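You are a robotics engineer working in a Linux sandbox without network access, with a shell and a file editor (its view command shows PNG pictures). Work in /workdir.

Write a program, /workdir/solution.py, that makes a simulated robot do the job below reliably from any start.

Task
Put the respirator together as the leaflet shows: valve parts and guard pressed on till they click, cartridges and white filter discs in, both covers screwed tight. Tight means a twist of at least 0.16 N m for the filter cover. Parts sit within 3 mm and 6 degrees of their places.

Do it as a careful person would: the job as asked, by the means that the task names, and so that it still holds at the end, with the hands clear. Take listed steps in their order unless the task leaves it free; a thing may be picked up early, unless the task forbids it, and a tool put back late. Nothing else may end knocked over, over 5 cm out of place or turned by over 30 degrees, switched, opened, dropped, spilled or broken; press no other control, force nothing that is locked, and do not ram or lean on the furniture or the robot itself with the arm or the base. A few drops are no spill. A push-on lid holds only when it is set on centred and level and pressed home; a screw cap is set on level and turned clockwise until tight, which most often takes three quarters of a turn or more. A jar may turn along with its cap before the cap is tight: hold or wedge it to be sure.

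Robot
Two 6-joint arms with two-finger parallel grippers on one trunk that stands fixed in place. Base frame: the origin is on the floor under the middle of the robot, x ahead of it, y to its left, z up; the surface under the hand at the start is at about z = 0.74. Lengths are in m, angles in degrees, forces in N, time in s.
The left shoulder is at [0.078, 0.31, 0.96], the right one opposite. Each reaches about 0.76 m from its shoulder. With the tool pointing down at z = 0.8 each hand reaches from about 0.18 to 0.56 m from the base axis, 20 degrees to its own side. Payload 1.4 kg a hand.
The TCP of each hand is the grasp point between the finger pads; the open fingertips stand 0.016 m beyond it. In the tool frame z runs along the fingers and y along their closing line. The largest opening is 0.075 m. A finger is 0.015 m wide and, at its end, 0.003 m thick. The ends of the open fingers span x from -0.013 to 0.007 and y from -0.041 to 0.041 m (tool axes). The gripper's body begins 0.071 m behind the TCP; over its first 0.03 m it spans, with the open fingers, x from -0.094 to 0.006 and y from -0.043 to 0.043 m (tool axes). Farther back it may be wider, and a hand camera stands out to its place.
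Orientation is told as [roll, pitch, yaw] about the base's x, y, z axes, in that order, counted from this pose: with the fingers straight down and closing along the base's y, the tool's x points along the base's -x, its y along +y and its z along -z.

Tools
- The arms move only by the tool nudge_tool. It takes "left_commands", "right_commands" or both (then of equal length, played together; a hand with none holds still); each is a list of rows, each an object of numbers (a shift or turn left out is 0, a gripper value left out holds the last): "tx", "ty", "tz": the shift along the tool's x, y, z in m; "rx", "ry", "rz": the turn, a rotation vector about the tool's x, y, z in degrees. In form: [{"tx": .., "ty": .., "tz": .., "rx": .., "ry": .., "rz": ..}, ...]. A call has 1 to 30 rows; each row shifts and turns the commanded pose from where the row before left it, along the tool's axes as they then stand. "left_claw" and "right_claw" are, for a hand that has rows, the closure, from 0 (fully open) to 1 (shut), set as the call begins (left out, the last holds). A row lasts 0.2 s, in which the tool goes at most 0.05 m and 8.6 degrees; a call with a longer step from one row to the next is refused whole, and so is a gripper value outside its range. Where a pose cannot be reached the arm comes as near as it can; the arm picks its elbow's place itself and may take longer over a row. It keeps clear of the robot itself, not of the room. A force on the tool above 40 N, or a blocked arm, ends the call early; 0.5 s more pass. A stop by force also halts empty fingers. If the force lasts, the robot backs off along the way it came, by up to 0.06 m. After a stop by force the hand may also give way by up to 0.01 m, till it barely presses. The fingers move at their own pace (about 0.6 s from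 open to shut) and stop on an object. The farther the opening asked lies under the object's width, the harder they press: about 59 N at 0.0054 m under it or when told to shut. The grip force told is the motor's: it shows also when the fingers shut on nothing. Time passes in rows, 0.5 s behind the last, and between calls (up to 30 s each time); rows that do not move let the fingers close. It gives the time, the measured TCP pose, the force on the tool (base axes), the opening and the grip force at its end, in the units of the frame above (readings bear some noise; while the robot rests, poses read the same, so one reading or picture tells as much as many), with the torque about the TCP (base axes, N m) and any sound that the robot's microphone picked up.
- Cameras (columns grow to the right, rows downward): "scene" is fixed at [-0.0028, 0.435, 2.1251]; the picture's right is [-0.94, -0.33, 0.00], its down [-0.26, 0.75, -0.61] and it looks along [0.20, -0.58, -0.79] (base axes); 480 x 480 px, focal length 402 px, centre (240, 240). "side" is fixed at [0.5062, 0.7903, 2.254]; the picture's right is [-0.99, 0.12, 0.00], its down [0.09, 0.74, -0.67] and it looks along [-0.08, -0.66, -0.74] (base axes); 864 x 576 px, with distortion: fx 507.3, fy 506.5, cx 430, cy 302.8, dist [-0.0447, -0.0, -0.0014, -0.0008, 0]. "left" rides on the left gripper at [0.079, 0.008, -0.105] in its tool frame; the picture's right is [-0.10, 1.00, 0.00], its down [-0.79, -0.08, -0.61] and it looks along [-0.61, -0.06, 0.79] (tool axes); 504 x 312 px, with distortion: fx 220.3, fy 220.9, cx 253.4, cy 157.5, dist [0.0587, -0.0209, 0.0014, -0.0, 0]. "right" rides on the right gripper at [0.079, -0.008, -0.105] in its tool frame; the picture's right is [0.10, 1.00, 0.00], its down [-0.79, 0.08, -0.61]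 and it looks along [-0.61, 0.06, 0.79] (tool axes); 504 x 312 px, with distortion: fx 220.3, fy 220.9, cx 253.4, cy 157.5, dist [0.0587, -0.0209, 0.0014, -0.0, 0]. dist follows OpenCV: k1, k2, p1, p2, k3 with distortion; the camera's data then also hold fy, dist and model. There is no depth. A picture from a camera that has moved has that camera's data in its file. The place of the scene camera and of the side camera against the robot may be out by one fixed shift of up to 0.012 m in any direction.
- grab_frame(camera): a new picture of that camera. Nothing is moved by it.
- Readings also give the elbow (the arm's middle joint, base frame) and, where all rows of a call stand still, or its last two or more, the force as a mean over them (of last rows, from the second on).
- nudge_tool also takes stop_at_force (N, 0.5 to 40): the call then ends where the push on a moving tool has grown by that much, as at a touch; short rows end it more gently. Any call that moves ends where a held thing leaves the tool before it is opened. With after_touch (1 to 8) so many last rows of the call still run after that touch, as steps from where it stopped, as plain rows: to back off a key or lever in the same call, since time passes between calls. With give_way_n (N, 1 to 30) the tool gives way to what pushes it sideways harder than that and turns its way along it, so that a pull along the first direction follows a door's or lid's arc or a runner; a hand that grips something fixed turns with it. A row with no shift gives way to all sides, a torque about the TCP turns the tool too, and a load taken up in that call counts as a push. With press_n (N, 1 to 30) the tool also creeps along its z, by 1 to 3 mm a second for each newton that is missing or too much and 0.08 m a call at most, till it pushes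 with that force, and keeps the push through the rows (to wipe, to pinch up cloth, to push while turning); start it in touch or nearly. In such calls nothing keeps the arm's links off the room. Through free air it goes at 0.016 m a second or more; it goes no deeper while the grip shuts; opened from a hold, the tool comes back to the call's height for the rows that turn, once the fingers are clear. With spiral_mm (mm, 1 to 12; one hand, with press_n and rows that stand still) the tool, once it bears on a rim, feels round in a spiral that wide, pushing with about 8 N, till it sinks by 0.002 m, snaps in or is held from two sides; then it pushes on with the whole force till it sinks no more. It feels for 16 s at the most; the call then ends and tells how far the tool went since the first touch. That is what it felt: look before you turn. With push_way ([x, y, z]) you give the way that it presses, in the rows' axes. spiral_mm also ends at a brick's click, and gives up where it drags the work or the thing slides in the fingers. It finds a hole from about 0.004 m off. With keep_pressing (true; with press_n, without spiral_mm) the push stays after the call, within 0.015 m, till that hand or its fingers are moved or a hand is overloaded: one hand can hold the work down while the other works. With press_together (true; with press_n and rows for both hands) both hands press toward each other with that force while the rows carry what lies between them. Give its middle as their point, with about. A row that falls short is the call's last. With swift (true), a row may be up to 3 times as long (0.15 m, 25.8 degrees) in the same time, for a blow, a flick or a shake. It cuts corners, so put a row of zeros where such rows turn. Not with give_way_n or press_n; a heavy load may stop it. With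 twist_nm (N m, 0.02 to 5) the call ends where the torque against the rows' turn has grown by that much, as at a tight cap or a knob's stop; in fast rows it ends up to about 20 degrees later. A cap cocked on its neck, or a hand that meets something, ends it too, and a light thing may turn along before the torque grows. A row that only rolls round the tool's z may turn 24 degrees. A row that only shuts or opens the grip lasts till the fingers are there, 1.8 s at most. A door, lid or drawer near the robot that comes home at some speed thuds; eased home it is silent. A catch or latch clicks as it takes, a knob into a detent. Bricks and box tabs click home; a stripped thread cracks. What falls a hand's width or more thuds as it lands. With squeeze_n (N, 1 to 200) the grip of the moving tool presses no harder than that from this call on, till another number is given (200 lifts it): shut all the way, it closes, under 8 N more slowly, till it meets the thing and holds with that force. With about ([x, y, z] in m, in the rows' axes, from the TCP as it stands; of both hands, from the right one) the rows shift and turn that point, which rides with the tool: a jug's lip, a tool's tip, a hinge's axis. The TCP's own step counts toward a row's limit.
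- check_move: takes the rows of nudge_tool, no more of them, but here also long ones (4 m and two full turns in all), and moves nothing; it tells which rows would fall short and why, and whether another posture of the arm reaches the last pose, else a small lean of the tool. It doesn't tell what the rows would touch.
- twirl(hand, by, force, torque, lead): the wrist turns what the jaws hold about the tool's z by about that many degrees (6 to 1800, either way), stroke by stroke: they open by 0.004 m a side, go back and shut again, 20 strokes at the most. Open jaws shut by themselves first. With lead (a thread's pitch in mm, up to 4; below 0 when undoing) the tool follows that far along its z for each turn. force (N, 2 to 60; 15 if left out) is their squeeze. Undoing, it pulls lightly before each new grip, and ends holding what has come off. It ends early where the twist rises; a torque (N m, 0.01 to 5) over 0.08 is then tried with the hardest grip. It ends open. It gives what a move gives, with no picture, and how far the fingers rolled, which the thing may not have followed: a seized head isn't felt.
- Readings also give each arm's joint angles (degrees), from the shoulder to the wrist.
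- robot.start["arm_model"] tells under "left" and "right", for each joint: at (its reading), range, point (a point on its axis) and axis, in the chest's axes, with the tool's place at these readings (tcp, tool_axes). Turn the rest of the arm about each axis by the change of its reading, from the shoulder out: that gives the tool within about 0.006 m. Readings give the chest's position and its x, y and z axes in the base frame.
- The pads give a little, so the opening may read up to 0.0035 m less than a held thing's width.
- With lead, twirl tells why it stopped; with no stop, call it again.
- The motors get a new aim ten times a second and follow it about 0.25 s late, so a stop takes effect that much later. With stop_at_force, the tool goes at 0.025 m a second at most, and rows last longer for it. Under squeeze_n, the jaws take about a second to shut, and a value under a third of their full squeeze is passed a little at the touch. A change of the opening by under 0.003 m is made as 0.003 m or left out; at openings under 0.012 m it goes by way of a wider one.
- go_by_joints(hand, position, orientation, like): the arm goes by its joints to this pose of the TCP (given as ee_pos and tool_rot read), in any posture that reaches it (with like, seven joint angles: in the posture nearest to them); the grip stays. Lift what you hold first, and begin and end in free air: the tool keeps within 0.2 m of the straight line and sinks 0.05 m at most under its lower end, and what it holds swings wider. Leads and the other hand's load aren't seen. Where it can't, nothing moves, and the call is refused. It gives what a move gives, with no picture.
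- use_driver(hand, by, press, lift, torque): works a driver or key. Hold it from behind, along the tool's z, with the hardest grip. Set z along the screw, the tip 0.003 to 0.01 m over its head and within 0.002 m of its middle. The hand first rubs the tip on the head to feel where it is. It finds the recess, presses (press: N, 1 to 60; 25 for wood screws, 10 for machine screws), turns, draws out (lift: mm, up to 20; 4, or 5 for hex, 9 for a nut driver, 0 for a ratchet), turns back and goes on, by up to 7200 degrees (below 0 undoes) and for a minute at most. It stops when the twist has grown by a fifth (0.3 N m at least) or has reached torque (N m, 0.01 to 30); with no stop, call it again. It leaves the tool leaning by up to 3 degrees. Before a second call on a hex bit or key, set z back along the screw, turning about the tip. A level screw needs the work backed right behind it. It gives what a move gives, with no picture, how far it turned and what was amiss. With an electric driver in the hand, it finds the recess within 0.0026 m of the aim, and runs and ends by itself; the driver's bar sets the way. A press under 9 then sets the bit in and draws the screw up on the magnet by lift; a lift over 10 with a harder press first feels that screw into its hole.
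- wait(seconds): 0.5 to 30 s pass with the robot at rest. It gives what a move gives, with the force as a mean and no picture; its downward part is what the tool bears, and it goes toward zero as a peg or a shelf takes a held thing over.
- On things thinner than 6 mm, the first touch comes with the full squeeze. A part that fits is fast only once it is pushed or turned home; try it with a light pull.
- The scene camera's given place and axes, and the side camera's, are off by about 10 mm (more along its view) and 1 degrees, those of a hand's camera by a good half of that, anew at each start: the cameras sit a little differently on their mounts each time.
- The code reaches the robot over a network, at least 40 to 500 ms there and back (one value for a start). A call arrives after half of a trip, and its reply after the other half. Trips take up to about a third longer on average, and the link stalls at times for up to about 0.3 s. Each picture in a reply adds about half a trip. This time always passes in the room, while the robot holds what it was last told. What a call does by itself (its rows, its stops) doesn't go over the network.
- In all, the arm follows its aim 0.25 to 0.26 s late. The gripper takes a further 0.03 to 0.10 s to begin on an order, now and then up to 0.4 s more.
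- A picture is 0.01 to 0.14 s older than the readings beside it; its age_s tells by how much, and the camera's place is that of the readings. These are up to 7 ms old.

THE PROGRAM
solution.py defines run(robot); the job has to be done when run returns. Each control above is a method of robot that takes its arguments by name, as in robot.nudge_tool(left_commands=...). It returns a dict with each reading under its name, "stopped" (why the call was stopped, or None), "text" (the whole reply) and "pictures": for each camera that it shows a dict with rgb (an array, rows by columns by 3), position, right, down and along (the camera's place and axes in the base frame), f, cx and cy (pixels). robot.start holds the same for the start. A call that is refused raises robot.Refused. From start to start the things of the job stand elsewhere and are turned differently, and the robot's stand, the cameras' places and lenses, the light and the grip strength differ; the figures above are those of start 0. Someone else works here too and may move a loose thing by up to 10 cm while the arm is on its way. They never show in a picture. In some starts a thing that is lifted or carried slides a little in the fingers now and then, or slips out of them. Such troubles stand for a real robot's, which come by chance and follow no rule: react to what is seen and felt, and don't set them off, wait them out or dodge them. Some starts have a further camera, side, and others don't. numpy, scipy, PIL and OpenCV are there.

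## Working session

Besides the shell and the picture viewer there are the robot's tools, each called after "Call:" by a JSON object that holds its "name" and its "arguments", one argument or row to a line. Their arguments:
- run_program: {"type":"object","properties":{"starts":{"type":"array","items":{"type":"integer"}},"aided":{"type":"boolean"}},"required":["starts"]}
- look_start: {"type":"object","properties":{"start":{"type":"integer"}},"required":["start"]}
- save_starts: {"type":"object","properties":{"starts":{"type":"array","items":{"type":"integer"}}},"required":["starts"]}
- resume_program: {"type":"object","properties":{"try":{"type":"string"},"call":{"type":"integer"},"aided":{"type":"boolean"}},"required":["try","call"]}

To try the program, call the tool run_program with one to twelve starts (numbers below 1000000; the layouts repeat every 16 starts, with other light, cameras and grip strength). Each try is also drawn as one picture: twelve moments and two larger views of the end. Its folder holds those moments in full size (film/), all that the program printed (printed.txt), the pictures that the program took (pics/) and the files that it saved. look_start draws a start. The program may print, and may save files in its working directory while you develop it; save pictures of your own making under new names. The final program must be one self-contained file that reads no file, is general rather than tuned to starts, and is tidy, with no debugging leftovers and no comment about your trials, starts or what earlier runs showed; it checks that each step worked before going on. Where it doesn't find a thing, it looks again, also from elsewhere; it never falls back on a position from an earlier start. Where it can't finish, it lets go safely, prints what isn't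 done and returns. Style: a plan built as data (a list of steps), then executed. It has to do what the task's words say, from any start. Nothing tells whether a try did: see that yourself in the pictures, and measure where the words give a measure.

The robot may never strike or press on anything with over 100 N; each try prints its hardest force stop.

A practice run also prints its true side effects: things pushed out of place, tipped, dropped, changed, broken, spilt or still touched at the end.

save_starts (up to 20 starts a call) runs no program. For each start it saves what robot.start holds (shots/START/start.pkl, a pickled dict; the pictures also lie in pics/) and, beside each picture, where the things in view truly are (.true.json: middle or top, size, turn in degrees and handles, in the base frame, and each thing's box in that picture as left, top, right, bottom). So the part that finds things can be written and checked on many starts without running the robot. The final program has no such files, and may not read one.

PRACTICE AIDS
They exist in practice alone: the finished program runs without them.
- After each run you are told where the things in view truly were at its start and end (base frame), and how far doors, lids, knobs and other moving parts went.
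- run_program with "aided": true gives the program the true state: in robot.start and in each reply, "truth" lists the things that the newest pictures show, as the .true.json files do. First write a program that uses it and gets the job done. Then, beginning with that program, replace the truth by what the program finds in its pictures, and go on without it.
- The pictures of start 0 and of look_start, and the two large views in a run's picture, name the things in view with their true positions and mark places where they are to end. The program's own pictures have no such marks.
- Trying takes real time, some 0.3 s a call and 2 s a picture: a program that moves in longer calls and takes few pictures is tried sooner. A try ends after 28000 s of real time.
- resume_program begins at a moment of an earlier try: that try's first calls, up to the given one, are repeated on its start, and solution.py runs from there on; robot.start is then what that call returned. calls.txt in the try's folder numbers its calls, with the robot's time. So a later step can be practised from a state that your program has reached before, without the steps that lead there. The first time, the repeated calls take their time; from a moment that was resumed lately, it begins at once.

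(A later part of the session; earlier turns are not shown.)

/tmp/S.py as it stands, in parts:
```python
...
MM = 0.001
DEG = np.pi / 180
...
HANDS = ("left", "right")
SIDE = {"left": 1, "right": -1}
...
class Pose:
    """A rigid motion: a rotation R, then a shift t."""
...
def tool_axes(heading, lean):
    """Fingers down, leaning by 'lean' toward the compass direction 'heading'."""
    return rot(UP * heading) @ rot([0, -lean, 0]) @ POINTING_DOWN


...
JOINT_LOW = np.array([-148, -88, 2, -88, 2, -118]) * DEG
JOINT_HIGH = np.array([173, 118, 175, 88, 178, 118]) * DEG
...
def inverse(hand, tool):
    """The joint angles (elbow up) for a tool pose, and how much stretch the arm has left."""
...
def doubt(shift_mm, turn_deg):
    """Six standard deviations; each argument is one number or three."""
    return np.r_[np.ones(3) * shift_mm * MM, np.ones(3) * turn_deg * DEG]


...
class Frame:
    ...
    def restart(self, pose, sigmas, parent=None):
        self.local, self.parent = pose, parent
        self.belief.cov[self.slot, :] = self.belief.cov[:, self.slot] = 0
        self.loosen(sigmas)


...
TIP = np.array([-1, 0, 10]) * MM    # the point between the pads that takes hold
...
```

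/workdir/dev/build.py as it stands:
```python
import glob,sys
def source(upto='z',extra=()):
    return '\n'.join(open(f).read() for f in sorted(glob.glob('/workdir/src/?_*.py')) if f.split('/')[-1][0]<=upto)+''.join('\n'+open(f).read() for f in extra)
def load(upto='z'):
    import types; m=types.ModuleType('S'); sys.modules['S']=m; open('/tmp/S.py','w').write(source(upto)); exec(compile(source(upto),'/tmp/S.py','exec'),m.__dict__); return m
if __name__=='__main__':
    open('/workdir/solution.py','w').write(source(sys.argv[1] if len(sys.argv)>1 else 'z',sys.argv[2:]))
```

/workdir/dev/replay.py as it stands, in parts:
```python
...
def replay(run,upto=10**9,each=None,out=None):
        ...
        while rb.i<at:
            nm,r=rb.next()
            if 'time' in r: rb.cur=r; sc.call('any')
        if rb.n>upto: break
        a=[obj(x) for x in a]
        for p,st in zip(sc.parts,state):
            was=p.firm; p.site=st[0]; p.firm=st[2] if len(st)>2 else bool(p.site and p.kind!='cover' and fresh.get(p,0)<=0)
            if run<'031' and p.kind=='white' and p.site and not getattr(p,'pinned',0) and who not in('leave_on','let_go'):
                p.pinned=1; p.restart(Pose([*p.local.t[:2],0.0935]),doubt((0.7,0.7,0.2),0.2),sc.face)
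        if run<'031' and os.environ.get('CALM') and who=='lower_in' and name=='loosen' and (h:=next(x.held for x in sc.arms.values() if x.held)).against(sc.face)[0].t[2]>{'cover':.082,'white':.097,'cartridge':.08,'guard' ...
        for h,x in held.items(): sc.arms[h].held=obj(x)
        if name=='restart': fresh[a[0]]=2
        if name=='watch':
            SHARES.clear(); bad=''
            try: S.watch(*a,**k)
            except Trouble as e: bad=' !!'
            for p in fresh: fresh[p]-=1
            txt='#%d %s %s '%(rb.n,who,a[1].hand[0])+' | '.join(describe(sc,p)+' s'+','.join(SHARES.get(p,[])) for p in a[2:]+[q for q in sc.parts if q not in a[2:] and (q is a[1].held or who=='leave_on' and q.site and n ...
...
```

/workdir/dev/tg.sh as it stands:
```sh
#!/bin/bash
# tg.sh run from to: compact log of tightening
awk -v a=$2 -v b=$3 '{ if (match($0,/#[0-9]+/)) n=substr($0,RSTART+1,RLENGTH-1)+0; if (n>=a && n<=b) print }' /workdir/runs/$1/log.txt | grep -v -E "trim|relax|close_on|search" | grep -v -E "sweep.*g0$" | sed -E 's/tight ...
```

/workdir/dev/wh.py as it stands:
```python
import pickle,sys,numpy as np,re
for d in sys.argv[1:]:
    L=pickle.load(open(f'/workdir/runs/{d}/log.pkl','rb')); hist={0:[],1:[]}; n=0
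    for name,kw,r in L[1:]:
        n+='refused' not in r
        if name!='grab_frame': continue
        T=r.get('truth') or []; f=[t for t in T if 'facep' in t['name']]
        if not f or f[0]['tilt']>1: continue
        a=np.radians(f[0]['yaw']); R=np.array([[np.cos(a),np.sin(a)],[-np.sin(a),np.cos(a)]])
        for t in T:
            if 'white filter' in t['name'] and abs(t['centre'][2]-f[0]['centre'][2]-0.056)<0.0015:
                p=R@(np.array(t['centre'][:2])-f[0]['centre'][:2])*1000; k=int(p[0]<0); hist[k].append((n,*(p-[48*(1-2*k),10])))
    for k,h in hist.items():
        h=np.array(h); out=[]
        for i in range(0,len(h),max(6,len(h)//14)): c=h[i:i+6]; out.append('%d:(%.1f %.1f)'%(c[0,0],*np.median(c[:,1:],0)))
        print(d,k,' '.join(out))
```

View /workdir/runs/030_start21/film.png

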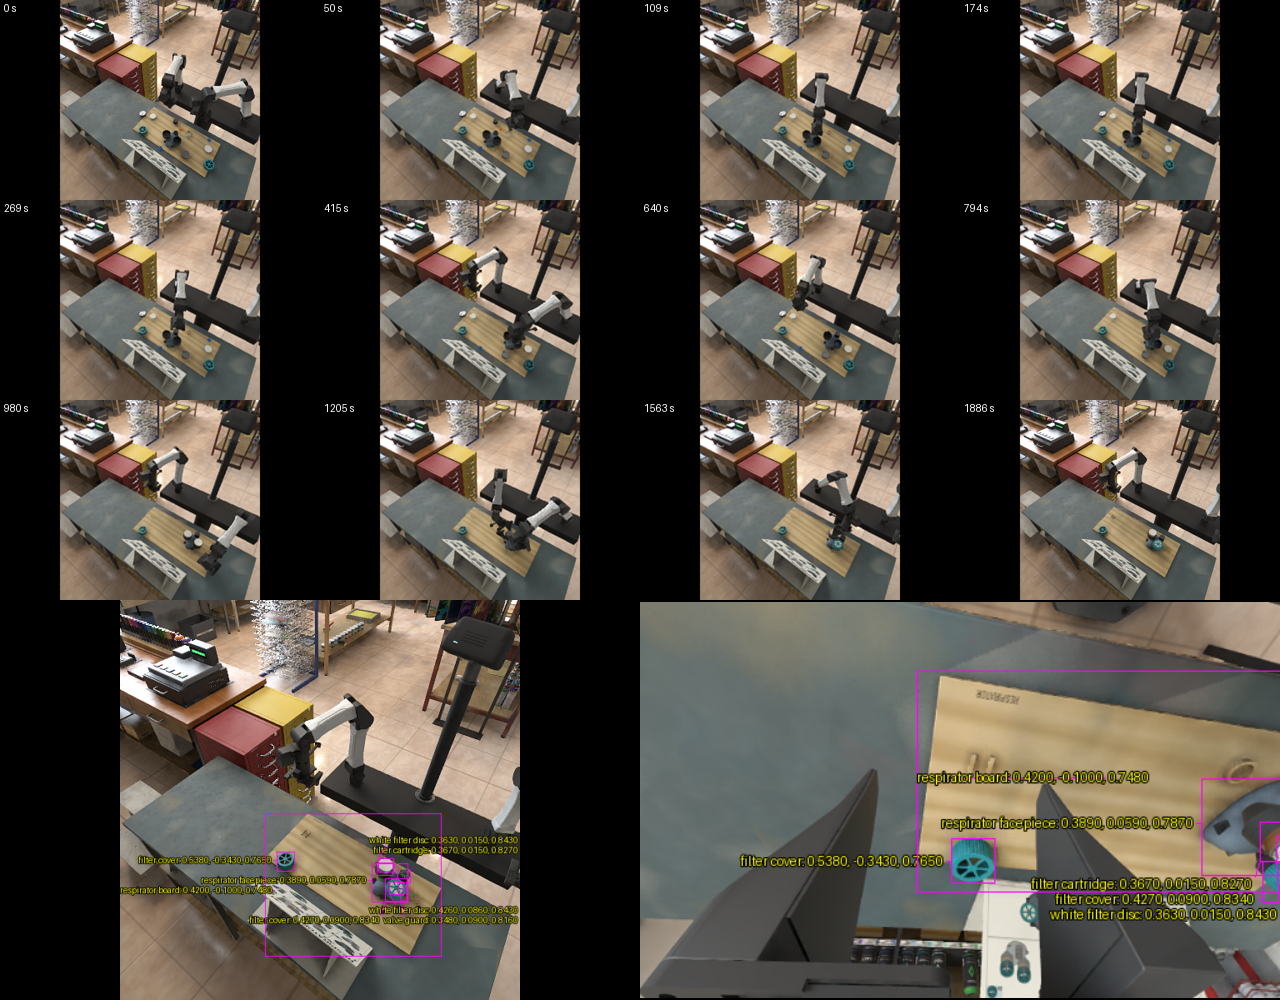

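```bash
cd /workdir && dev/tg.sh 030_start18 1450 1626 | head -70; echo; dev/tg.sh 030_start21 817 1040 | head -80
```

```text
#1450 lower_in:1521 r face(432 -23 788) t0 y89 err(-7 -8 1) t0 y90 s76 | c(77.1) true(75.5) t0 y101 s78
>> #1450 catch_thread  t=1594 real=2496
#1451 sweep F(-2.1 -0.9 2.8) Tz 0.08 yaw -17 w68.7 g26
#1454 leave_on:1575 r face(432 -23 788) t1 y88 err(-7 -8 1) t0 y90 s68 | c(76.7) true(75.5) t0 y84 s81
#1456 leave_on:1577 r face(432 -23 788) t1 y89 err(-7 -8 1) t0 y90 s83 | c(76.7) true(75.5) t0 y84 s87
>> #1456 tighten  t=1602 real=2509
#1458 r face(433 -22 788) t1 y89 err(-6 -7 1) t0 y90 s83
#1460 l face(433 -22 788) t0 y89 err(-6 -7 1) t0 y90 s72
#1462 l face(433 -22 787) t0 y89 err(-6 -7 0) t0 y90 s62
#1464 l face(433 -22 787) t0 y89 err(-6 -7 0) t0 y90 s64
#1466 l face(433 -22 787) t0 y89 err(-6 -7 0) t0 y90 s68
#1468 r face(433 -22 787) t0 y89 err(-6 -7 0) t0 y90 s77
#1470 r face(433 -22 787) t0 y89 err(-6 -7 0) t0 y90 s82
#1481 sweep F(5.1 3.7 3.5) Tz 0.07 yaw -54 w68.0 g30
#1484 r face(434 -23 787) t0 y88 err(-6 -8 0) t0 y89 s68 | c(75.4) true(74.5) t0 y31 s90
#1486 r face(434 -22 787) t0 y88 err(-6 -7 0) t0 y89 s77
#1491 sweep F(0.8 1.0 2.2) Tz 0.06 yaw -54 w68.7 g31
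#1494 r face(435 -23 787) t1 y87 err(-6 -7 0) t0 y88 s69 | c(75.3) true(74.5) t0 y339 s88
#1496 r face(435 -23 787) t1 y87 err(-6 -7 0) t0 y88 s79
#1499 sweep F(5.2 3.1 2.9) Tz 0.07 yaw -54 w68.7 g31
#1502 r face(435 -23 787) t1 y86 err(-6 -7 0) t0 y87 s73 | c(75.1) true(73.5) t0 y288 s91
#1504 r face(435 -23 787) t1 y86 err(-6 -7 0) t0 y87 s78
#1507 sweep F(5.2 3.4 3.5) Tz 0.12 yaw -54 w68.3 g30
#1510 r face(436 -24 787) t1 y86 err(-5 -8 0) t0 y87 s67 | c(74.8) true(73.5) t0 y236 s90
#1512 r face(436 -23 787) t1 y86 err(-5 -7 0) t0 y87 s77
#1517 sweep F(3.2 2.7 2.3) Tz 0.09 yaw -54 w69.0 g31
#1520 r face(436 -24 787) t1 y86 err(-5 -7 0) t0 y87 s67 | c(74.7) true(72.5) t0 y184 s85
#1522 r face(435 -24 787) t1 y86 err(-6 -7 0) t0 y87 s76
#1525 sweep F(2.6 2.1 2.6) Tz 0.10 yaw -54 w68.7 g31
#1528 r face(436 -25 787) t1 y86 err(-5 -8 0) t0 y87 s71 | c(74.2) true(72.5) t0 y132 s92
#1530 r face(435 -25 787) t1 y86 err(-6 -8 0) t0 y87 s76
#1536 sweep F(5.4 3.2 3.2) Tz 0.08 yaw -54 w68.3 g30
#1539 r face(435 -26 787) t1 y86 err(-6 -7 0) t0 y87 s68 | c(73.7) true(72.5) t0 y81 s87
#1541 r face(435 -25 787) t1 y86 err(-6 -6 0) t0 y87 s79
#1546 sweep F(4.9 3.6 2.6) Tz 0.07 yaw -54 w68.7 g31
#1549 r face(435 -26 787) t1 y86 err(-6 -7 0) t0 y87 s69 | c(73.1) true(71.5) t0 y29 s86
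#1551 r face(435 -26 787) t1 y86 err(-6 -7 0) t0 y87 s77
#1556 sweep F(5.1 3.7 2.5) Tz 0.10 yaw -54 w68.7 g31
#1559 r face(435 -27 787) t1 y85 err(-6 -7 0) t0 y86 s70 | c(72.8) true(71.5) t0 y338 s89
#1561 r face(435 -27 787) t1 y86 err(-6 -7 0) t0 y86 s78
#1567 sweep F(4.2 3.4 1.8) Tz 0.06 yaw -54 w68.3 g31
#1570 r face(435 -28 787) t1 y85 err(-6 -7 0) t0 y86 s70 | c(72.4) true(70.5) t0 y286 s89
#1572 r face(435 -28 787) t1 y85 err(-6 -7 0) t0 y86 s80
#1577 sweep F(5.2 3.2 2.1) Tz 0.10 yaw -54 w68.7 g31
#1580 r face(435 -29 787) t1 y85 err(-6 -8 0) t0 y86 s67 | c(71.8) true(70.5) t0 y233 s92
#1582 r face(435 -28 787) t1 y86 err(-6 -7 0) t0 y86 s82
#1588 sweep F(5.2 3.8 2.1) Tz 0.05 yaw -54 w68.3 g30
#1591 r face(435 -30 787) t1 y86 err(-5 -7 0) t0 y88 s64 | c(71.6) true(69.5) t0 y179 s88
#1593 r face(434 -30 787) t1 y87 err(-6 -7 0) t0 y88 s74
#1597 sweep F(1.1 1.5 2.0) Tz 0.10 yaw -54 w67.7 g31
#1600 r face(435 -30 787) t1 y86 err(-5 -7 0) t0 y87 s71 | c(71.4) true(69.5) t0 y127 s89
#1602 r face(435 -30 787) t1 y86 err(-5 -7 0) t0 y87 s74
#1608 {'stopped': ' 8 (right hand): the torque grew by the amount asked
#1608 sweep F(-1.5 -0.9 -0.5) Tz -0.01 yaw -30 w68.7 g30
#1611 r face(436 -29 787) t1 y81 err(-6 -6 0) t0 y82 s76 | c(71.5) true(69.5) t0 y102 s83
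#1613 r face(436 -29 787) t1 y81 err(-6 -6 0) t0 y82 s80
#1617 {'stopped': ' 3 (right hand): the torque grew by the amount asked
#1617 sweep F(-0.1 0.3 -0.6) Tz -0.05 yaw -2 w68.7 g30
#1620 r face(436 -30 787) t1 y79 err(-6 -8 0) t0 y80 s82 | c(70.6) true(69.5) t0 y102 s75
>> #1624 fit set the other cover on t=1884 real=2996
>> #1626 take left cover lean 16 turn 0 cost 8.0 t=1889 real=2999

#817 lower_in:1521 l face(388 37 786) t1 y-100 err(-5 -2 -1) t0 y-100 s71 | c(76.6) true(76.5) t4 y315 s85
>> #817 catch_thread  t=1056 real=1374
#818 sweep F(2.5 -0.8 3.6) Tz 0.07 yaw -17 w68.6 g28
#821 leave_on:1575 l face(387 37 786) t1 y-100 err(-6 -2 -1) t0 y-100 s82 | c(74.2) true(75.5) t0 y298 s86
#823 leave_on:1577 l face(387 36 786) t1 y-100 err(-6 -3 -1) t0 y-100 s71 | c(74.2) true(75.5) t0 y298 s95
>> #823 tighten  t=1064 real=1386
#825 l face(388 37 786) t1 y-101 err(-5 -2 -1) t0 y-100 s59
#827 r face(387 37 786) t1 y-101 err(-6 -2 -1) t0 y-100 s65
#829 r face(387 37 786) t1 y-101 err(-6 -2 -1) t0 y-100 s61
#831 r face(387 37 786) t1 y-101 err(-6 -2 -1) t0 y-100 s60
#833 r face(387 37 786) t1 y-101 err(-6 -2 -1) t0 y-100 s60
#835 l face(387 36 786) t1 y-101 err(-6 -3 -1) t0 y-100 s60
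#837 l face(387 36 786) t1 y-101 err(-6 -3 -1) t0 y-100 s57
#846 sweep F(1.5 0.6 6.0) Tz 0.10 yaw -54 w68.0 g30
#849 l face(387 37 786) t1 y-103 err(-6 -3 -1) t0 y-103 s63 | c(74.1) true(74.5) t0 y247 s86
#851 l face(387 38 787) t0 y-103 err(-6 -2 -0) t0 y-102 s60!,56
#854 sweep F(-2.8 2.4 3.3) Tz 0.13 yaw -54 w68.7 g30
#857 l face(388 38 787) t0 y-103 err(-5 -3 -0) t0 y-103 s61 | c(73.9) true(74.5) t0 y198 s86
#859 l face(388 38 787) t0 y-103 err(-5 -3 -0) t0 y-103 s55!,47!,57!
#862 sweep F(-4.0 3.2 4.1) Tz 0.09 yaw -54 w68.7 g27
#865 l face(388 38 787) t0 y-104 err(-5 -3 -0) t0 y-104 s61 | c(73.7) true(73.5) t0 y145 s87
#867 l face(388 39 787) t0 y-104 err(-5 -2 -0) t0 y-104 s59!,54!,63!
#870 sweep F(-0.8 1.9 4.0) Tz 0.10 yaw -54 w67.8 g30
#873 l face(388 40 787) t0 y-107 err(-6 -3 -0) t0 y-106 s55!,51 | c(74.3) true(73.5) t0 y95 s84
#875 l face(388 40 787) t0 y-107 err(-6 -3 -0) t0 y-106 s54!,46!,54!
#878 sweep F(-4.0 3.7 3.9) Tz 0.08 yaw -54 w68.5 g26
#881 l face(390 42 787) t0 y-110 err(-5 -3 -0) t0 y-109 s61 | c(73.7) true(73.5) t0 y46 s82
#883 l face(390 42 787) t0 y-110 err(-5 -3 -0) t0 y-109 s50!,44!,52!
#887 sweep F(-3.8 3.9 3.7) Tz 0.09 yaw -54 w68.7 g29
#890 l face(391 44 786) t0 y-112 err(-5 -3 -1) t0 y-112 s57!,57 | c(73.4) true(72.5) t0 y357 s82
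#892 l face(391 44 786) t0 y-111 err(-5 -3 -1) t0 y-111 s47!,43!,41!
#895 sweep F(0.6 1.5 4.2) Tz 0.07 yaw -54 w68.7 g27
#898 l face(393 44 786) t0 y-113 err(-5 -3 -1) t0 y-113 s49!,48!,54! | c(73.7) true(72.5) t0 y314 s83
#900 l face(393 44 786) t0 y-113 err(-5 -3 -1) t0 y-112 s54!,39!,49!
!! #900 tighten: the facepiece has moved
>> #900 recover  t=1205 real=1617
>> #905 tighten  t=1214 real=1624
#913 l face(393 45 786) t0 y-113 err(-5 -2 -1) t0 y-112 s52
#915 r face(393 45 786) t0 y-113 err(-5 -2 -1) t0 y-112 s76
#917 r face(393 45 786) t0 y-113 err(-5 -2 -1) t0 y-112 s62
#919 r face(393 45 786) t0 y-113 err(-5 -2 -1) t0 y-112 s57
#921 r face(393 45 786) t0 y-113 err(-5 -2 -1) t0 y-112 s61
#923 l face(393 45 786) t0 y-113 err(-5 -2 -1) t0 y-112 s52
#925 l face(393 45 786) t0 y-113 err(-5 -2 -1) t0 y-112 s53
#936 sweep F(5.2 -1.9 4.1) Tz 0.09 yaw -59 w68.9 g28
#939 l face(393 45 786) t0 y-114 err(-6 -4 -1) t0 y-114 s69 | c(71.7) true(71.5) t0 y262 s85
#941 l face(390 45 786) t1 y-108 err(-4 -5 -1) t0 y-108 s41!,42!,47!
#944 sweep F(6.8 -1.8 3.6) Tz 0.12 yaw -59 w68.6 g27
#947 l face(390 46 786) t0 y-111 err(-6 -4 -1) t0 y-111 s69 | c(71.2) true(71.5) t0 y209 s89
#949 l face(390 46 786) t0 y-111 err(-5 -4 -1) t0 y-110 s44!,44!,44!
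#953 sweep F(4.5 -1.7 3.7) Tz 0.09 yaw -59 w68.5 g29
#956 l face(390 47 786) t0 y-111 err(-6 -3 -1) t0 y-111 s65 | c(70.6) true(71.5) t0 y158 s88
#958 l face(390 47 786) t0 y-111 err(-6 -3 -1) t0 y-111 s46!,46!,49!
#961 sweep F(3.7 -1.9 4.4) Tz 0.03 yaw -59 w68.6 g27
#964 l face(390 47 787) t0 y-111 err(-6 -3 -0) t0 y-111 s69 | c(69.9) true(70.5) t0 y102 s90
#966 l face(390 47 787) t0 y-111 err(-5 -3 -0) t0 y-111 s43!,41!,45!
#971 sweep F(2.7 -0.6 2.9) Tz 0.12 yaw -59 w68.0 g29
#974 l face(390 48 787) t0 y-113 err(-6 -4 -0) t0 y-113 s60 | c(69.5) true(70.5) t0 y53 s88
#976 l face(390 48 787) t0 y-113 err(-5 -4 -0) t0 y-112 s49!,43!,43!
#982 sweep F(5.2 -2.5 3.9) Tz 0.09 yaw -59 w68.7 g28
#985 l face(390 49 786) t1 y-112 err(-6 -3 -1) t0 y-113 s63 | c(70.1) true(69.5) t0 y357 s85
#987 l face(391 49 786) t0 y-112 err(-4 -3 -1) t0 y-113 s50!,47!,50!
#991 sweep F(2.9 -1.3 3.7) Tz 0.34 yaw -58 w68.7 g30
#994 l face(389 50 786) t0 y-116 err(-6 -4 -1) t0 y-116 s59 | c(69.3) true(69.5) t0 y308 s87
#996 l face(390 50 786) t1 y-115 err(-4 -4 -1) t0 y-116 s49!,47!,48!
#999 {'stopped': ' 5 (left hand): the torque grew by the amount asked
#999 sweep F(0.9 0.8 -0.2) Tz -0.07 yaw -16 w68.7 g29
#1002 l face(393 51 786) t1 y-116 err(-1 -7 -1) t0 y-122 s38!,29!,37! | c(69.6) true(69.5) t0 y298 s94
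!! #1002 tighten: the facepiece has moved
>> #1002 recover  t=1392 real=1916
>> #1007 tighten  t=1401 real=1927
#1015 l face(389 55 786) t0 y-123 err(-5 -3 -1) t0 y-122 s54
#1017 r face(389 55 786) t0 y-123 err(-5 -3 -1) t0 y-122 s79
#1019 r face(389 55 787) t0 y-123 err(-5 -3 -0) t0 y-122 s55
#1021 r face(389 55 787) t1 y-123 err(-5 -3 -0) t0 y-122 s64
#1023 r face(389 55 787) t1 y-123 err(-5 -3 -0) t0 y-122 s62
#1025 l face(389 55 787) t1 y-123 err(-5 -3 -0) t0 y-122 s56
#1027 l face(389 55 787) t1 y-123 err(-5 -3 -0) t0 y-122 s46!,46!,54!
#1036 {'stopped': ' 5 (left hand): the torque grew by the amount asked
#1036 sweep F(-0.1 -0.2 -0.6) Tz -0.09 yaw -11 w68.7 g28
```

```bash
cd /workdir && grep -n "firm" src/*.py | cut -c1-150; python3 dev/wh.py 030_start18 030_start21 030_start23 030_start16
```

```text
src/c_filter.py:134:        self.firm = False   # whether it is done with, and counts as a piece of the facepiece
src/d_sight.py:78:            riding = part.firm and part.parent is own
src/d_sight.py:99:        for piece in [part] + [each for each in self.belief.parts if each.firm and each.parent is part]:
src/g_scene.py:57:                if not part.firm and not shown[part]:
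src/h_plan.py:172:        if not covers or covers[0].firm:
src/i_job.py:211:    part.firm = part.kind != "cover"
src/i_job.py:254:    cover = next(part for part in scene.parts if part.kind == "cover" and part.site and not part.firm)
src/i_job.py:302:    cover.firm = True
src/i_job.py:331:    return sum(part.firm or step.skill is fit for part in fitted) >= step.count
030_start18 0 730:(-1.0 0.0) 792:(-0.2 0.8) 875:(0.0 0.0) 952:(-1.2 -0.2) 1026:(-1.1 -1.2) 1113:(-1.1 -1.2) 1185:(-1.1 -1.2) 1262:(-0.6 -1.2) 1339:(-0.1 -1.2) 1414:(-0.1 -1.2) 1494:(0.7 -1.4) 1593:(0.6 0.7) 1712:(-1.1 0.3) 1862:(-5.3 -21.8) 2013:(-2.7 -19.3)
030_start18 1 690:(-1.0 2.0) 792:(-0.2 1.2) 931:(-0.2 -0.8) 1057:(-0.1 -1.8) 1194:(-0.1 -1.8) 1331:(-1.2 -0.9) 1458:(0.0 -1.0) 1628:(0.7 -1.1) 1862:(1.5 0.1) 2108:(2.5 0.3) 2238:(2.5 0.3) 2338:(2.5 0.3) 2438:(2.5 0.3) 2539:(2.5 0.3) 2640:(2.5 0.3)
030_start21 0 690:(0.1 -0.5) 714:(0.1 -0.5) 737:(0.1 -0.5) 767:(0.1 -0.5) 798:(0.1 -0.5) 825:(-0.1 0.5) 857:(-0.1 0.9) 892:(-1.4 0.2) 921:(-1.1 0.3) 964:(-1.4 0.5) 1010:(-0.5 0.8) 1039:(-0.2 0.4) 1096:(1.0 -3.9) 1157:(2.1 -3.6) 1232:(2.1 -3.6)
030_start21 1 724:(-0.6 0.7) 752:(-0.6 0.7) 773:(-0.6 0.7) 802:(-0.6 0.7) 825:(2.0 3.2) 851:(1.6 3.0) 883:(0.8 3.2) 915:(0.6 3.2) 947:(2.5 2.5) 985:(2.7 3.2) 1017:(3.2 3.3) 1050:(3.1 1.5) 1102:(2.4 2.2) 1157:(2.8 2.4) 1230:(2.8 2.4)
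030_start23 0 675:(-0.5 0.5) 746:(0.6 -0.4) 832:(0.5 0.5) 902:(-2.5 1.4) 971:(-0.2 2.1) 1051:(3.2 3.5) 1190:(1.7 2.4) 1253:(-2.1 1.7) 1306:(-2.1 1.7) 1359:(-2.1 1.7) 1412:(-2.1 1.7) 1464:(-2.1 1.7) 1518:(-2.1 1.7) 1570:(-2.1 1.7) 1623:(-2.1 1.7)
030_start23 1 630:(-0.7 1.5) 690:(-0.7 1.5) 774:(0.4 0.5) 861:(0.4 0.5) 924:(0.4 0.5) 1009:(0.6 1.0) 1132:(1.0 0.3) 1230:(1.6 -0.4) 1284:(0.4 0.3) 1340:(0.4 0.3) 1394:(0.4 0.3) 1450:(0.4 0.3) 1506:(0.4 0.3) 1561:(0.4 0.3) 1618:(0.4 0.3)
030_start16 0 544:(0.1 0.4) 596:(0.1 0.4) 667:(0.1 0.4) 743:(-0.8 0.7) 815:(-0.8 0.7) 891:(-0.8 0.7) 955:(-0.5 1.6) 1031:(-0.8 0.7) 1114:(-1.2 0.8) 1190:(-1.8 1.0) 1256:(-2.7 1.3) 1333:(-2.0 1.5) 1398:(-2.0 1.8) 1496:(-0.9 0.8) 1579:(0.4 -0.7)
030_start16 1 587:(0.9 0.2) 647:(10.3 6.8) 714:(10.0 5.8) 784:(11.2 8.1) 859:(14.9 11.6) 924:(14.2 12.9) 993:(13.9 11.9) 1060:(12.7 11.3) 1140:(11.3 10.1) 1216:(3.3 6.1) 1278:(5.5 8.2) 1351:(2.5 2.0) 1423:(2.6 2.4) 1515:(1.2 1.6) 1587:(2.9 0.1)
```

```bash
cd /workdir && python3 - <<'E'
import pickle
O,g=pickle.load(open('runs/030_start23/ops.pkl','rb')); print(O[-1][4], len(O))
E
grep -n "firm" runs/030_start23/solution.py | head -20 | cut -c1-140; grep -E "^#(7[0-9][0-9]|8[0-4][0-9]) " /tmp/rp_030_start23.txt | sed -E 's/lower_in //' | awk 'NR%2==0' | cut -c1-190 | head -40
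```

```text
[(None, 0, False), ('first cup', 274, False), (None, 173, False), ('second cup', 53, True), ('first cup', 130, True), ('first cup', 97, False), ('second cup', 129, False), ('first cup', 58, True), ('second cup', 23, True), ('port', 13, True), ('port', 36, True), ('port', 38, True)] 699
442:        self.firm = False   # whether it is done with, and counts as a piece of the facepiece
578:            riding = part.firm and part.parent is own
599:        for piece in [part] + [each for each in self.belief.parts if each.firm and each.parent is part]:
1036:                if not part.firm and not shown[part]:
1321:        if not covers or covers[0].firm:
1588:    part.firm = part.kind not in ("white", "cover")
1631:    cover = next(part for part in scene.parts if part.kind == "cover" and part.site and not part.firm)
1680:        part.firm = True
1709:    return sum(part.firm or step.skill is fit for part in fitted) >= step.count
1818:        note('#%d %s:%d %s'%(sc.robot.n,fr.f_code.co_name,fr.f_lineno,arm.hand[0]),' | '.join(describe(sc,p)+' s'+','.join(SHARES.get(p
1866:            OPS.append((name,len(sc.robot.log),[ident(x) for x in a],k,[(p.site,p.seen,p.firm) for p in sc.parts],{h:ident(x.held) for 
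#704 take l cove(455 304 760) t7 err(4 -4 -1) t8 s79
#709 l face(383 -61 788) t0 y85 err(-6 -3 1) t0 y87 s75 | cove on(2.6 3.4 128.1) t1.0 true(3.4 3.7 127.5) t1 y300 s85
#713 l face(383 -62 788) t0 y85 err(-6 -4 1) t0 y87 s75 | cove on(-0.5 -0.9 107.3) t0.2 true(0.6 -0.4 107.5) t1 y300 s84
#724 l face(383 -62 788) t0 y85 err(-6 -4 1) t0 y87 s71 | cove on(-0.3 -0.8 98.6) t0.8 true(-0.4 -0.5 97.5) t1 y300 s88
#732 l face(383 -62 788) t0 y85 err(-6 -4 1) t0 y87 s73 | cove on(-1.1 -1.1 89.2) t1.4 true(-1.4 -0.5 88.5) t0 y300 s91
#740 l face(383 -61 788) t0 y85 err(-6 -2 1) t0 y87 s74 | cove on(-0.7 -0.4 81.4) t1.6 true(0.6 -1.4 80.5) t1 y300 s91
#746 l face(384 -61 787) t1 y83 err(-4 -2 0) t0 y87 s72 | cove on(-2.2 0.8 79.4) t1.7 true(-0.3 -3.5 78.5) t0 y300 s93
#758 l face(383 -61 787) t0 y84 err(-5 -2 0) t0 y87 s75 | cove on(-0.2 0.4 102.3) t0.7 true(0.6 -1.4 100.5) t1 y300 s85
#766 l face(383 -61 787) t0 y85 err(-5 -2 0) t0 y87 s72 | cove on(0.0 0.6 90.7) t1.3 true(0.6 -0.4 89.5) t0 y300 s89
#774 l face(383 -61 787) t0 y85 err(-5 -2 0) t0 y87 s70 | cove on(-0.3 -0.2 85.2) t1.5 true(-0.4 -1.5 83.5) t0 y300 s92
#782 l face(382 -61 787) t1 y87 err(-6 -2 0) t0 y87 s62 | cove on(-1.6 -6.2 79.4) t1.9 true(-1.3 -3.5 78.5) t0 y300 s89
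#793 l face(381 -60 787) t1 y88 err(-7 -1 0) t0 y87 s56 | cove on(0.9 -5.7 101.7) t1.0 true(2.6 -1.3 100.5) t1 y300 s87
#800 l face(382 -61 787) t1 y86 err(-6 -2 0) t0 y87 s61 | cove on(2.2 -2.5 93.3) t1.6 true(2.6 -0.3 92.5) t1 y300 s89
#807 l face(382 -61 787) t1 y86 err(-6 -2 0) t0 y87 s68 | cove on(1.9 -3.3 84.3) t1.9 true(2.7 -2.3 83.5) t1 y300 s93
#815 l face(381 -60 787) t1 y87 err(-7 -1 0) t0 y87 s63 | cove on(-0.3 -6.7 79.3) t2.1 true(0.7 -3.4 78.5) t1 y300 s93
#827 l face(381 -60 787) t1 y88 err(-7 -1 0) t0 y87 s56 | cove on(-1.1 -5.3 101.9) t0.9 true(0.6 -0.4 101.5) t2 y300 s87
#836 l face(381 -60 788) t1 y88 err(-7 -1 1) t0 y87 s61 | cove on(0.2 -3.5 96.0) t1.5 true(1.5 0.6 95.5) t1 y300 s90
#843 l face(381 -60 787) t1 y88 err(-7 -1 0) t0 y87 s65 | cove on(0.3 1.0 92.5) t2.5 true(1.3 4.6 92.5) t0 y300 s89
#849 l face(381 -60 787) t1 y88 err(-7 -1 1) t0 y87 s63 | cove on(-0.2 -0.3 91.2) t2.4 true(0.4 3.5 91.5) t0 y300 s87
```

```bash
cd /workdir && python3 - <<'E'
s=open('dev/replay.py').read()
s=s.replace("""p.pinned=1; p.restart(Pose([*p.local.t[:2],0.0935]),doubt((0.7,0.7,0.2),0.2),sc.face)
""","""p.pinned=1; p.restart(Pose([*p.local.t[:2],0.0935]),doubt((0.7,0.7,0.2),0.2) if not os.environ.get('FIRMW') else doubt(0,0),sc.face)
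            if os.environ.get('FIRMW') and getattr(p,'pinned',0) and p.site: p.firm=True
""")
open('dev/replay.py','w').write(s)
E
export OMP_NUM_THREADS=1; (FIRMW=1 CALM=1 python3 dev/replay.py 030_start23 912 | tail -2; grep -E "^#(7[0-9][0-9]|8[0-4][0-9]) " /tmp/rp_030_start23.txt | sed -E 's/lower_in //' | awk 'NR%3==0' | cut -c1-150 ) > /tmp/a.txt &
(for s in 16 ; do FIRMW=1 CALM=1 python3 dev/replay.py 030_start$s 1337 | tail -1; done) ; wait; cat /tmp/a.txt
```

```text
cover     held left  n166  out/side/z (-0.9 -1.3 0.5) sd (0.7 0.4 0.6) share min 0.71 face 0.48
white     on   left  n  2  out/side/z (1.1 0.1 1.3) sd (0.1 0.0 0.0) share min 0.85 face 0.74
cover     held left  n 48  out/side/z (3.2 1.2 0.5) sd (2.0 1.0 0.6) share min 0.78 face 0.55
#706 take l cove(452 304 813) t7 err(4 -4 0) t8 s78
#713 l face(383 -62 788) t0 y85 err(-6 -4 1) t0 y87 s75 | cove on(-0.6 -0.9 107.0) t0.1 true(0.6 -0.4 107.5) t1 y300 s84
#728 l face(383 -62 788) t0 y85 err(-6 -4 1) t0 y87 s79 | cove on(-0.0 -0.4 90.9) t1.5 true(0.6 -0.4 90.5) t0 y300 s91
#740 l face(382 -62 788) t1 y86 err(-7 -3 1) t0 y87 s67 | cove on(-0.1 -3.6 81.0) t1.9 true(0.6 -1.4 80.5) t1 y300 s90
#755 l face(381 -61 788) t1 y88 err(-7 -2 1) t0 y87 s61 | cove on(0.1 -5.7 99.6) t1.1 true(1.6 -1.4 99.5) t1 y300 s87
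#766 l face(381 -61 788) t1 y88 err(-7 -2 1) t0 y87 s61 | cove on(-0.4 -4.6 89.2) t1.6 true(0.6 -0.4 89.5) t0 y300 s87
#778 l face(381 -61 788) t1 y88 err(-7 -2 1) t0 y87 s60 | cove on(-1.0 -5.2 80.4) t2.0 true(-0.4 -1.5 80.5) t0 y300 s90
#793 l face(381 -60 788) t1 y88 err(-7 -1 1) t0 y87 s62 | cove on(0.5 -6.4 101.2) t1.1 true(2.6 -1.3 100.5) t1 y300 s87
#804 l face(381 -60 788) t1 y88 err(-7 -1 1) t0 y87 s65 | cove on(1.3 -6.0 87.3) t1.9 true(2.6 -1.3 87.5) t1 y300 s91
#815 l face(381 -60 788) t1 y88 err(-7 -1 1) t0 y87 s63 | cove on(-0.8 -7.2 78.8) t2.2 true(0.7 -3.4 78.5) t1 y300 s92
#832 l face(381 -60 788) t1 y88 err(-7 -1 1) t0 y87 s58 | cove on(-2.3 -4.3 102.5) t1.3 true(0.5 0.6 102.5) t1 y300 s85
#843 l face(380 -60 788) t1 y88 err(-8 -1 1) t0 y87 s71 | cove on(-0.2 0.9 92.6) t2.8 true(1.3 4.6 92.5) t0 y300 s89
```

```bash
cd /workdir && cat dev/ov.py; export OMP_NUM_THREADS=1; FIRMW=1 CALM=1 python3 dev/ov.py 030_start23 2 3 728 740 755 766
```

```text
"""ov.py run cols scale n... : replays and draws outlines (green found, red not) at the watches with these call numbers"""
import sys; sys.path.insert(0,'/workdir/dev')
from replay import *
run,cols,scale=sys.argv[1],int(sys.argv[2]),float(sys.argv[3]); want=list(map(int,sys.argv[4:])); ims=[]
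def each(sc,who,arm,parts,bad):
    if sc.robot.n in want:
        v=sc.view; im=cv2.resize(np.clip(255*(v.rgb/255)**0.6*(1-0.2*v.blind[...,None]),0,255).astype(np.uint8),None,fx=scale,fy=scale,interpolation=cv2.INTER_CUBIC)
        for p in v.belief.parts:
            if p.firm: continue
            pose=p.against(v.camera)[0]; X,n,s=v.outline(p,pose)
            if len(X):
                px=v.project(pose(X)); off,st=v.borders(px,n,s,1.5); op=v.open_at(px)
                for u,o,t,q in zip(px,off,st,op):
                    if q: cv2.circle(im,tuple(np.round((u+.5)*scale-.5).astype(int)),1,(0,255,0) if t>2.5 and abs(o)<1.1 else (255,0,0),-1)
        im=np.ascontiguousarray(im[::-1,::-1,::-1]); cv2.putText(im,str(sc.robot.n),(4,14),0,0.5,(0,255,255),1); ims.append(im)
replay(run,max(want),each)
while len(ims)%cols: ims.append(np.zeros_like(ims[0]))
cv2.imwrite('/workdir/dev/a.png',np.vstack([np.hstack(ims[i:i+cols]) for i in range(0,len(ims),cols)]))
```

View /workdir/dev/a.png

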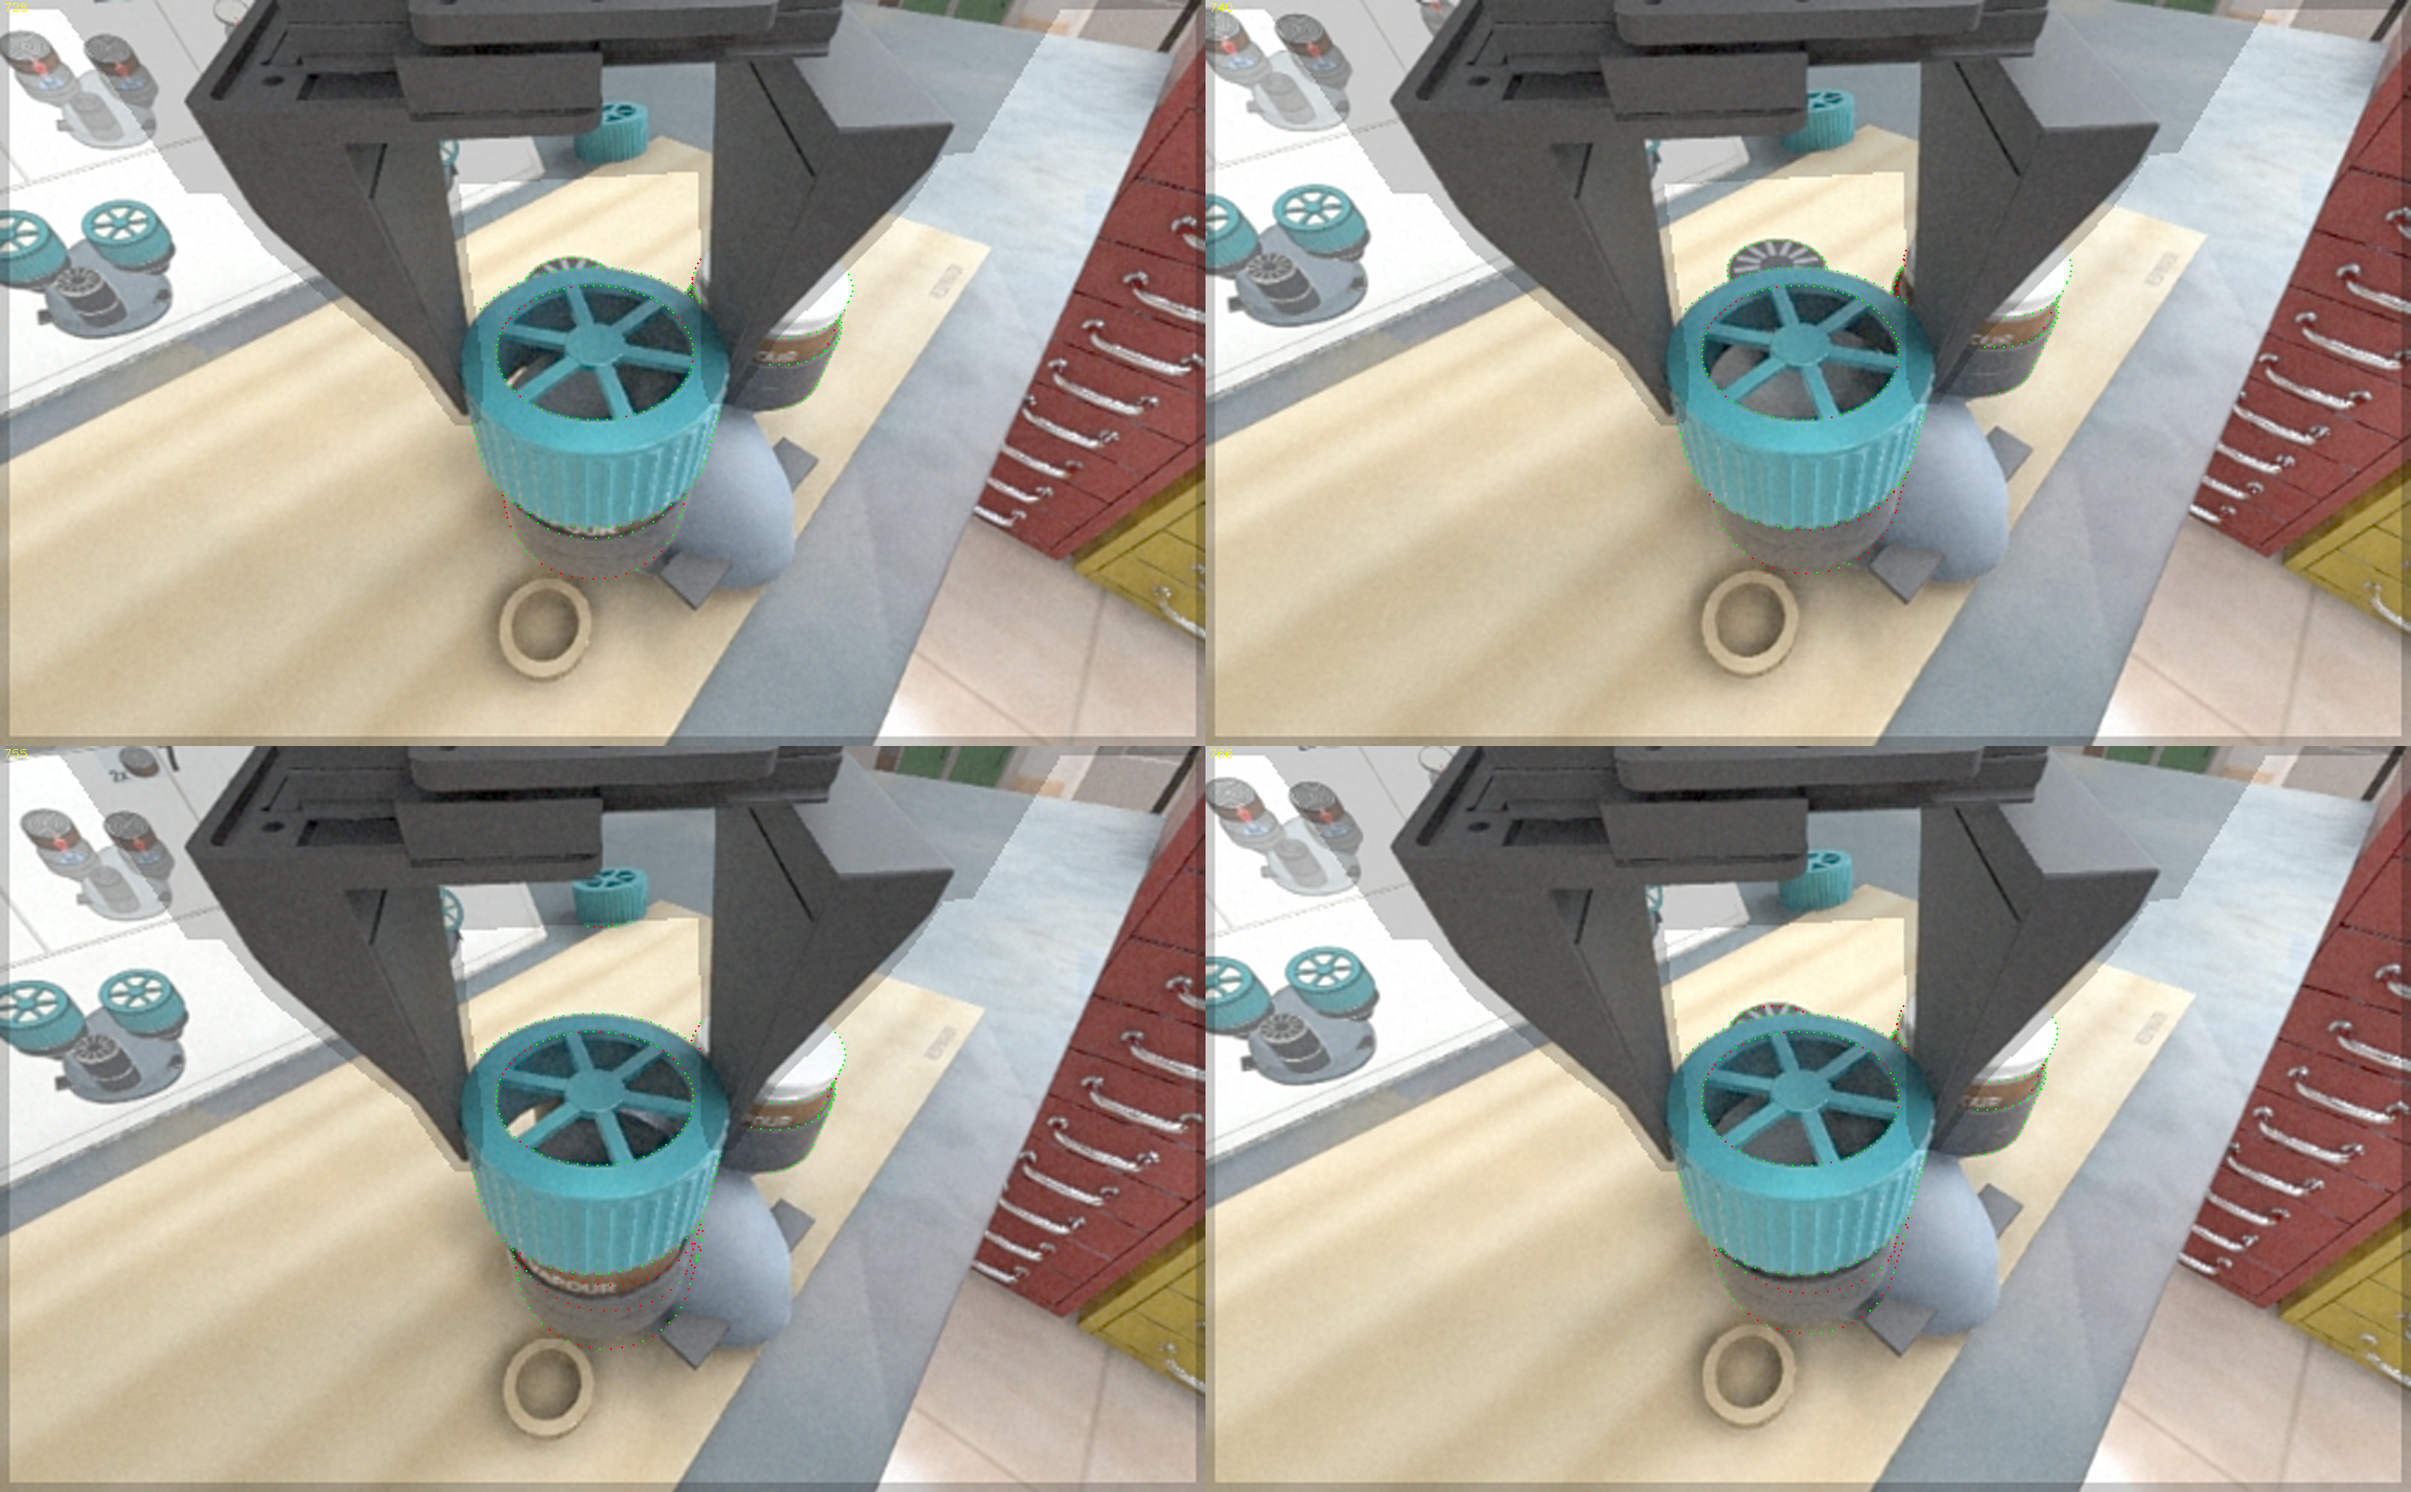

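```bash
cd /workdir && cat > dev/t_reach.py <<'E'
import sys; sys.path.insert(0,'/workdir/dev')
import build; S=build.load('z'); from S import *
def slack(hand,pose):
    q,st=inverse(hand,pose); return min((q-JOINT_LOW).min()/DEG,(JOINT_HIGH-q).min()/DEG,st/MM-3)
for hand in HANDS:
  for d in (0.30,0.36,0.40,0.44,0.47):
    out=[]
    for lean in (0,5,10,15,20):
        c=np.array([0.06+d,0.3*SIDE[hand],0.748+0.095]); ok=[]
        for h in range(-120,121,5):
            ax=tool_axes(h*DEG,lean*DEG); p=Pose(c-ax@TIP,ax); ok.append(slack(hand,p)>2)
        hs=np.arange(-120,121,5)[ok]; out.append('%d:%s'%(lean,'%d..%d'%(hs.min(),hs.max())+('' if len(hs)==(hs.max()-hs.min())//5+1 else '*') if len(hs) else '-'))
    print(hand,d,*out)
E
python3 dev/t_reach.py; grep -E "sweep" runs/030_start18/log.txt | sed -n '2,3p'; python3 dev/jq.py 030_start18 right 1479 1492
```

```text
left 0.3 0:-120..120 5:-120..120 10:-115..115 15:-110..110 20:-110..110
left 0.36 0:-120..120 5:-115..115 10:-115..115 15:-110..110 20:-110..110
left 0.4 0:-120..120 5:-115..115 10:-115..115 15:-110..110 20:-110..110
left 0.44 0:-120..120 5:-115..115 10:-115..115 15:-110..110 20:-110..110
left 0.47 0:-120..120 5:-115..115 10:-115..115 15:-110..110 20:-110..110
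right 0.3 0:-120..120 5:-120..120 10:-115..115 15:-110..110 20:-110..110
right 0.36 0:-120..120 5:-115..115 10:-115..115 15:-110..110 20:-110..110
right 0.4 0:-120..120 5:-115..115 10:-115..115 15:-110..110 20:-110..110
right 0.44 0:-120..120 5:-115..115 10:-115..115 15:-110..110 20:-110..110
right 0.47 0:-120..120 5:-115..115 10:-115..115 15:-110..110 20:-110..110
     #1481 sweep F(5.1 3.7 3.5) Tz 0.07 moved(1.0 1.1 -1.0) yaw -54 w68.0 g30
     #1485 sweep F(-2.8 -1.9 -0.1) Tz -0.04 moved(3.5 -3.0 0.7) yaw 54 w75.1 g0
1479 2 q [31.4 45.3 68.5 60.6 90.6 21.4] lag [ 0.1  0.4 -0.1  0.3  0.2  0.3] 
1480 9 q [31.5 45.3 68.5 60.6 90.4 21.4] lag [ 0.1  0.5 -0.2  0.4  0.4  0.3] 
1481 15 q [28.9 40.5 76.9 59.1 92.4 73. ] lag [-0.3  0.1  1.2 -0.8  0.8  1.1] 
1482 3 q [28.9 40.5 76.9 59.2 92.3 73. ] lag [-0.  -0.1  0.  -0.2  0.1  0.1] 
1483 4 q [28.9 40.5 76.9 59.1 92.3 73. ] lag [-0.  -0.1  0.  -0.   0.2  0.1] 
1485 14 q [31.5 43.  72.2 56.4 91.1 21.5] lag [ 0.3  0.7 -0.3  0.2 -0.2 -0. ] 
1487 3 q [31.6 43.  72.2 56.7 90.  21.5] lag [ 0.3  0.4 -0.2  0.5 -0.3 -0. ] 
1488 3 q [31.6 43.  72.1 57.6 90.3 21.3] lag [ 0.2  0.3 -0.2  0.1  0.1  0.2] 
1489 3 q [31.6 43.  72.1 57.4 90.3 21.3] lag [ 0.3  0.3 -0.2 -0.6  0.4  0.2] 
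1490 9 q [31.6 43.  72.1 57.2 90.2 21.2] lag [ 0.3  0.2 -0.  -0.6  0.5  0.3] 
1491 15 q [29.4 38.9 79.3 56.9 93.8 73.4] lag [ 0.   0.1  1.1 -0.5  0.8  1.1] 
1492 3 q [29.4 38.9 79.3 56.9 93.7 73.3] lag [-0.  -0.   0.  -0.1  0.   0.1] 
```

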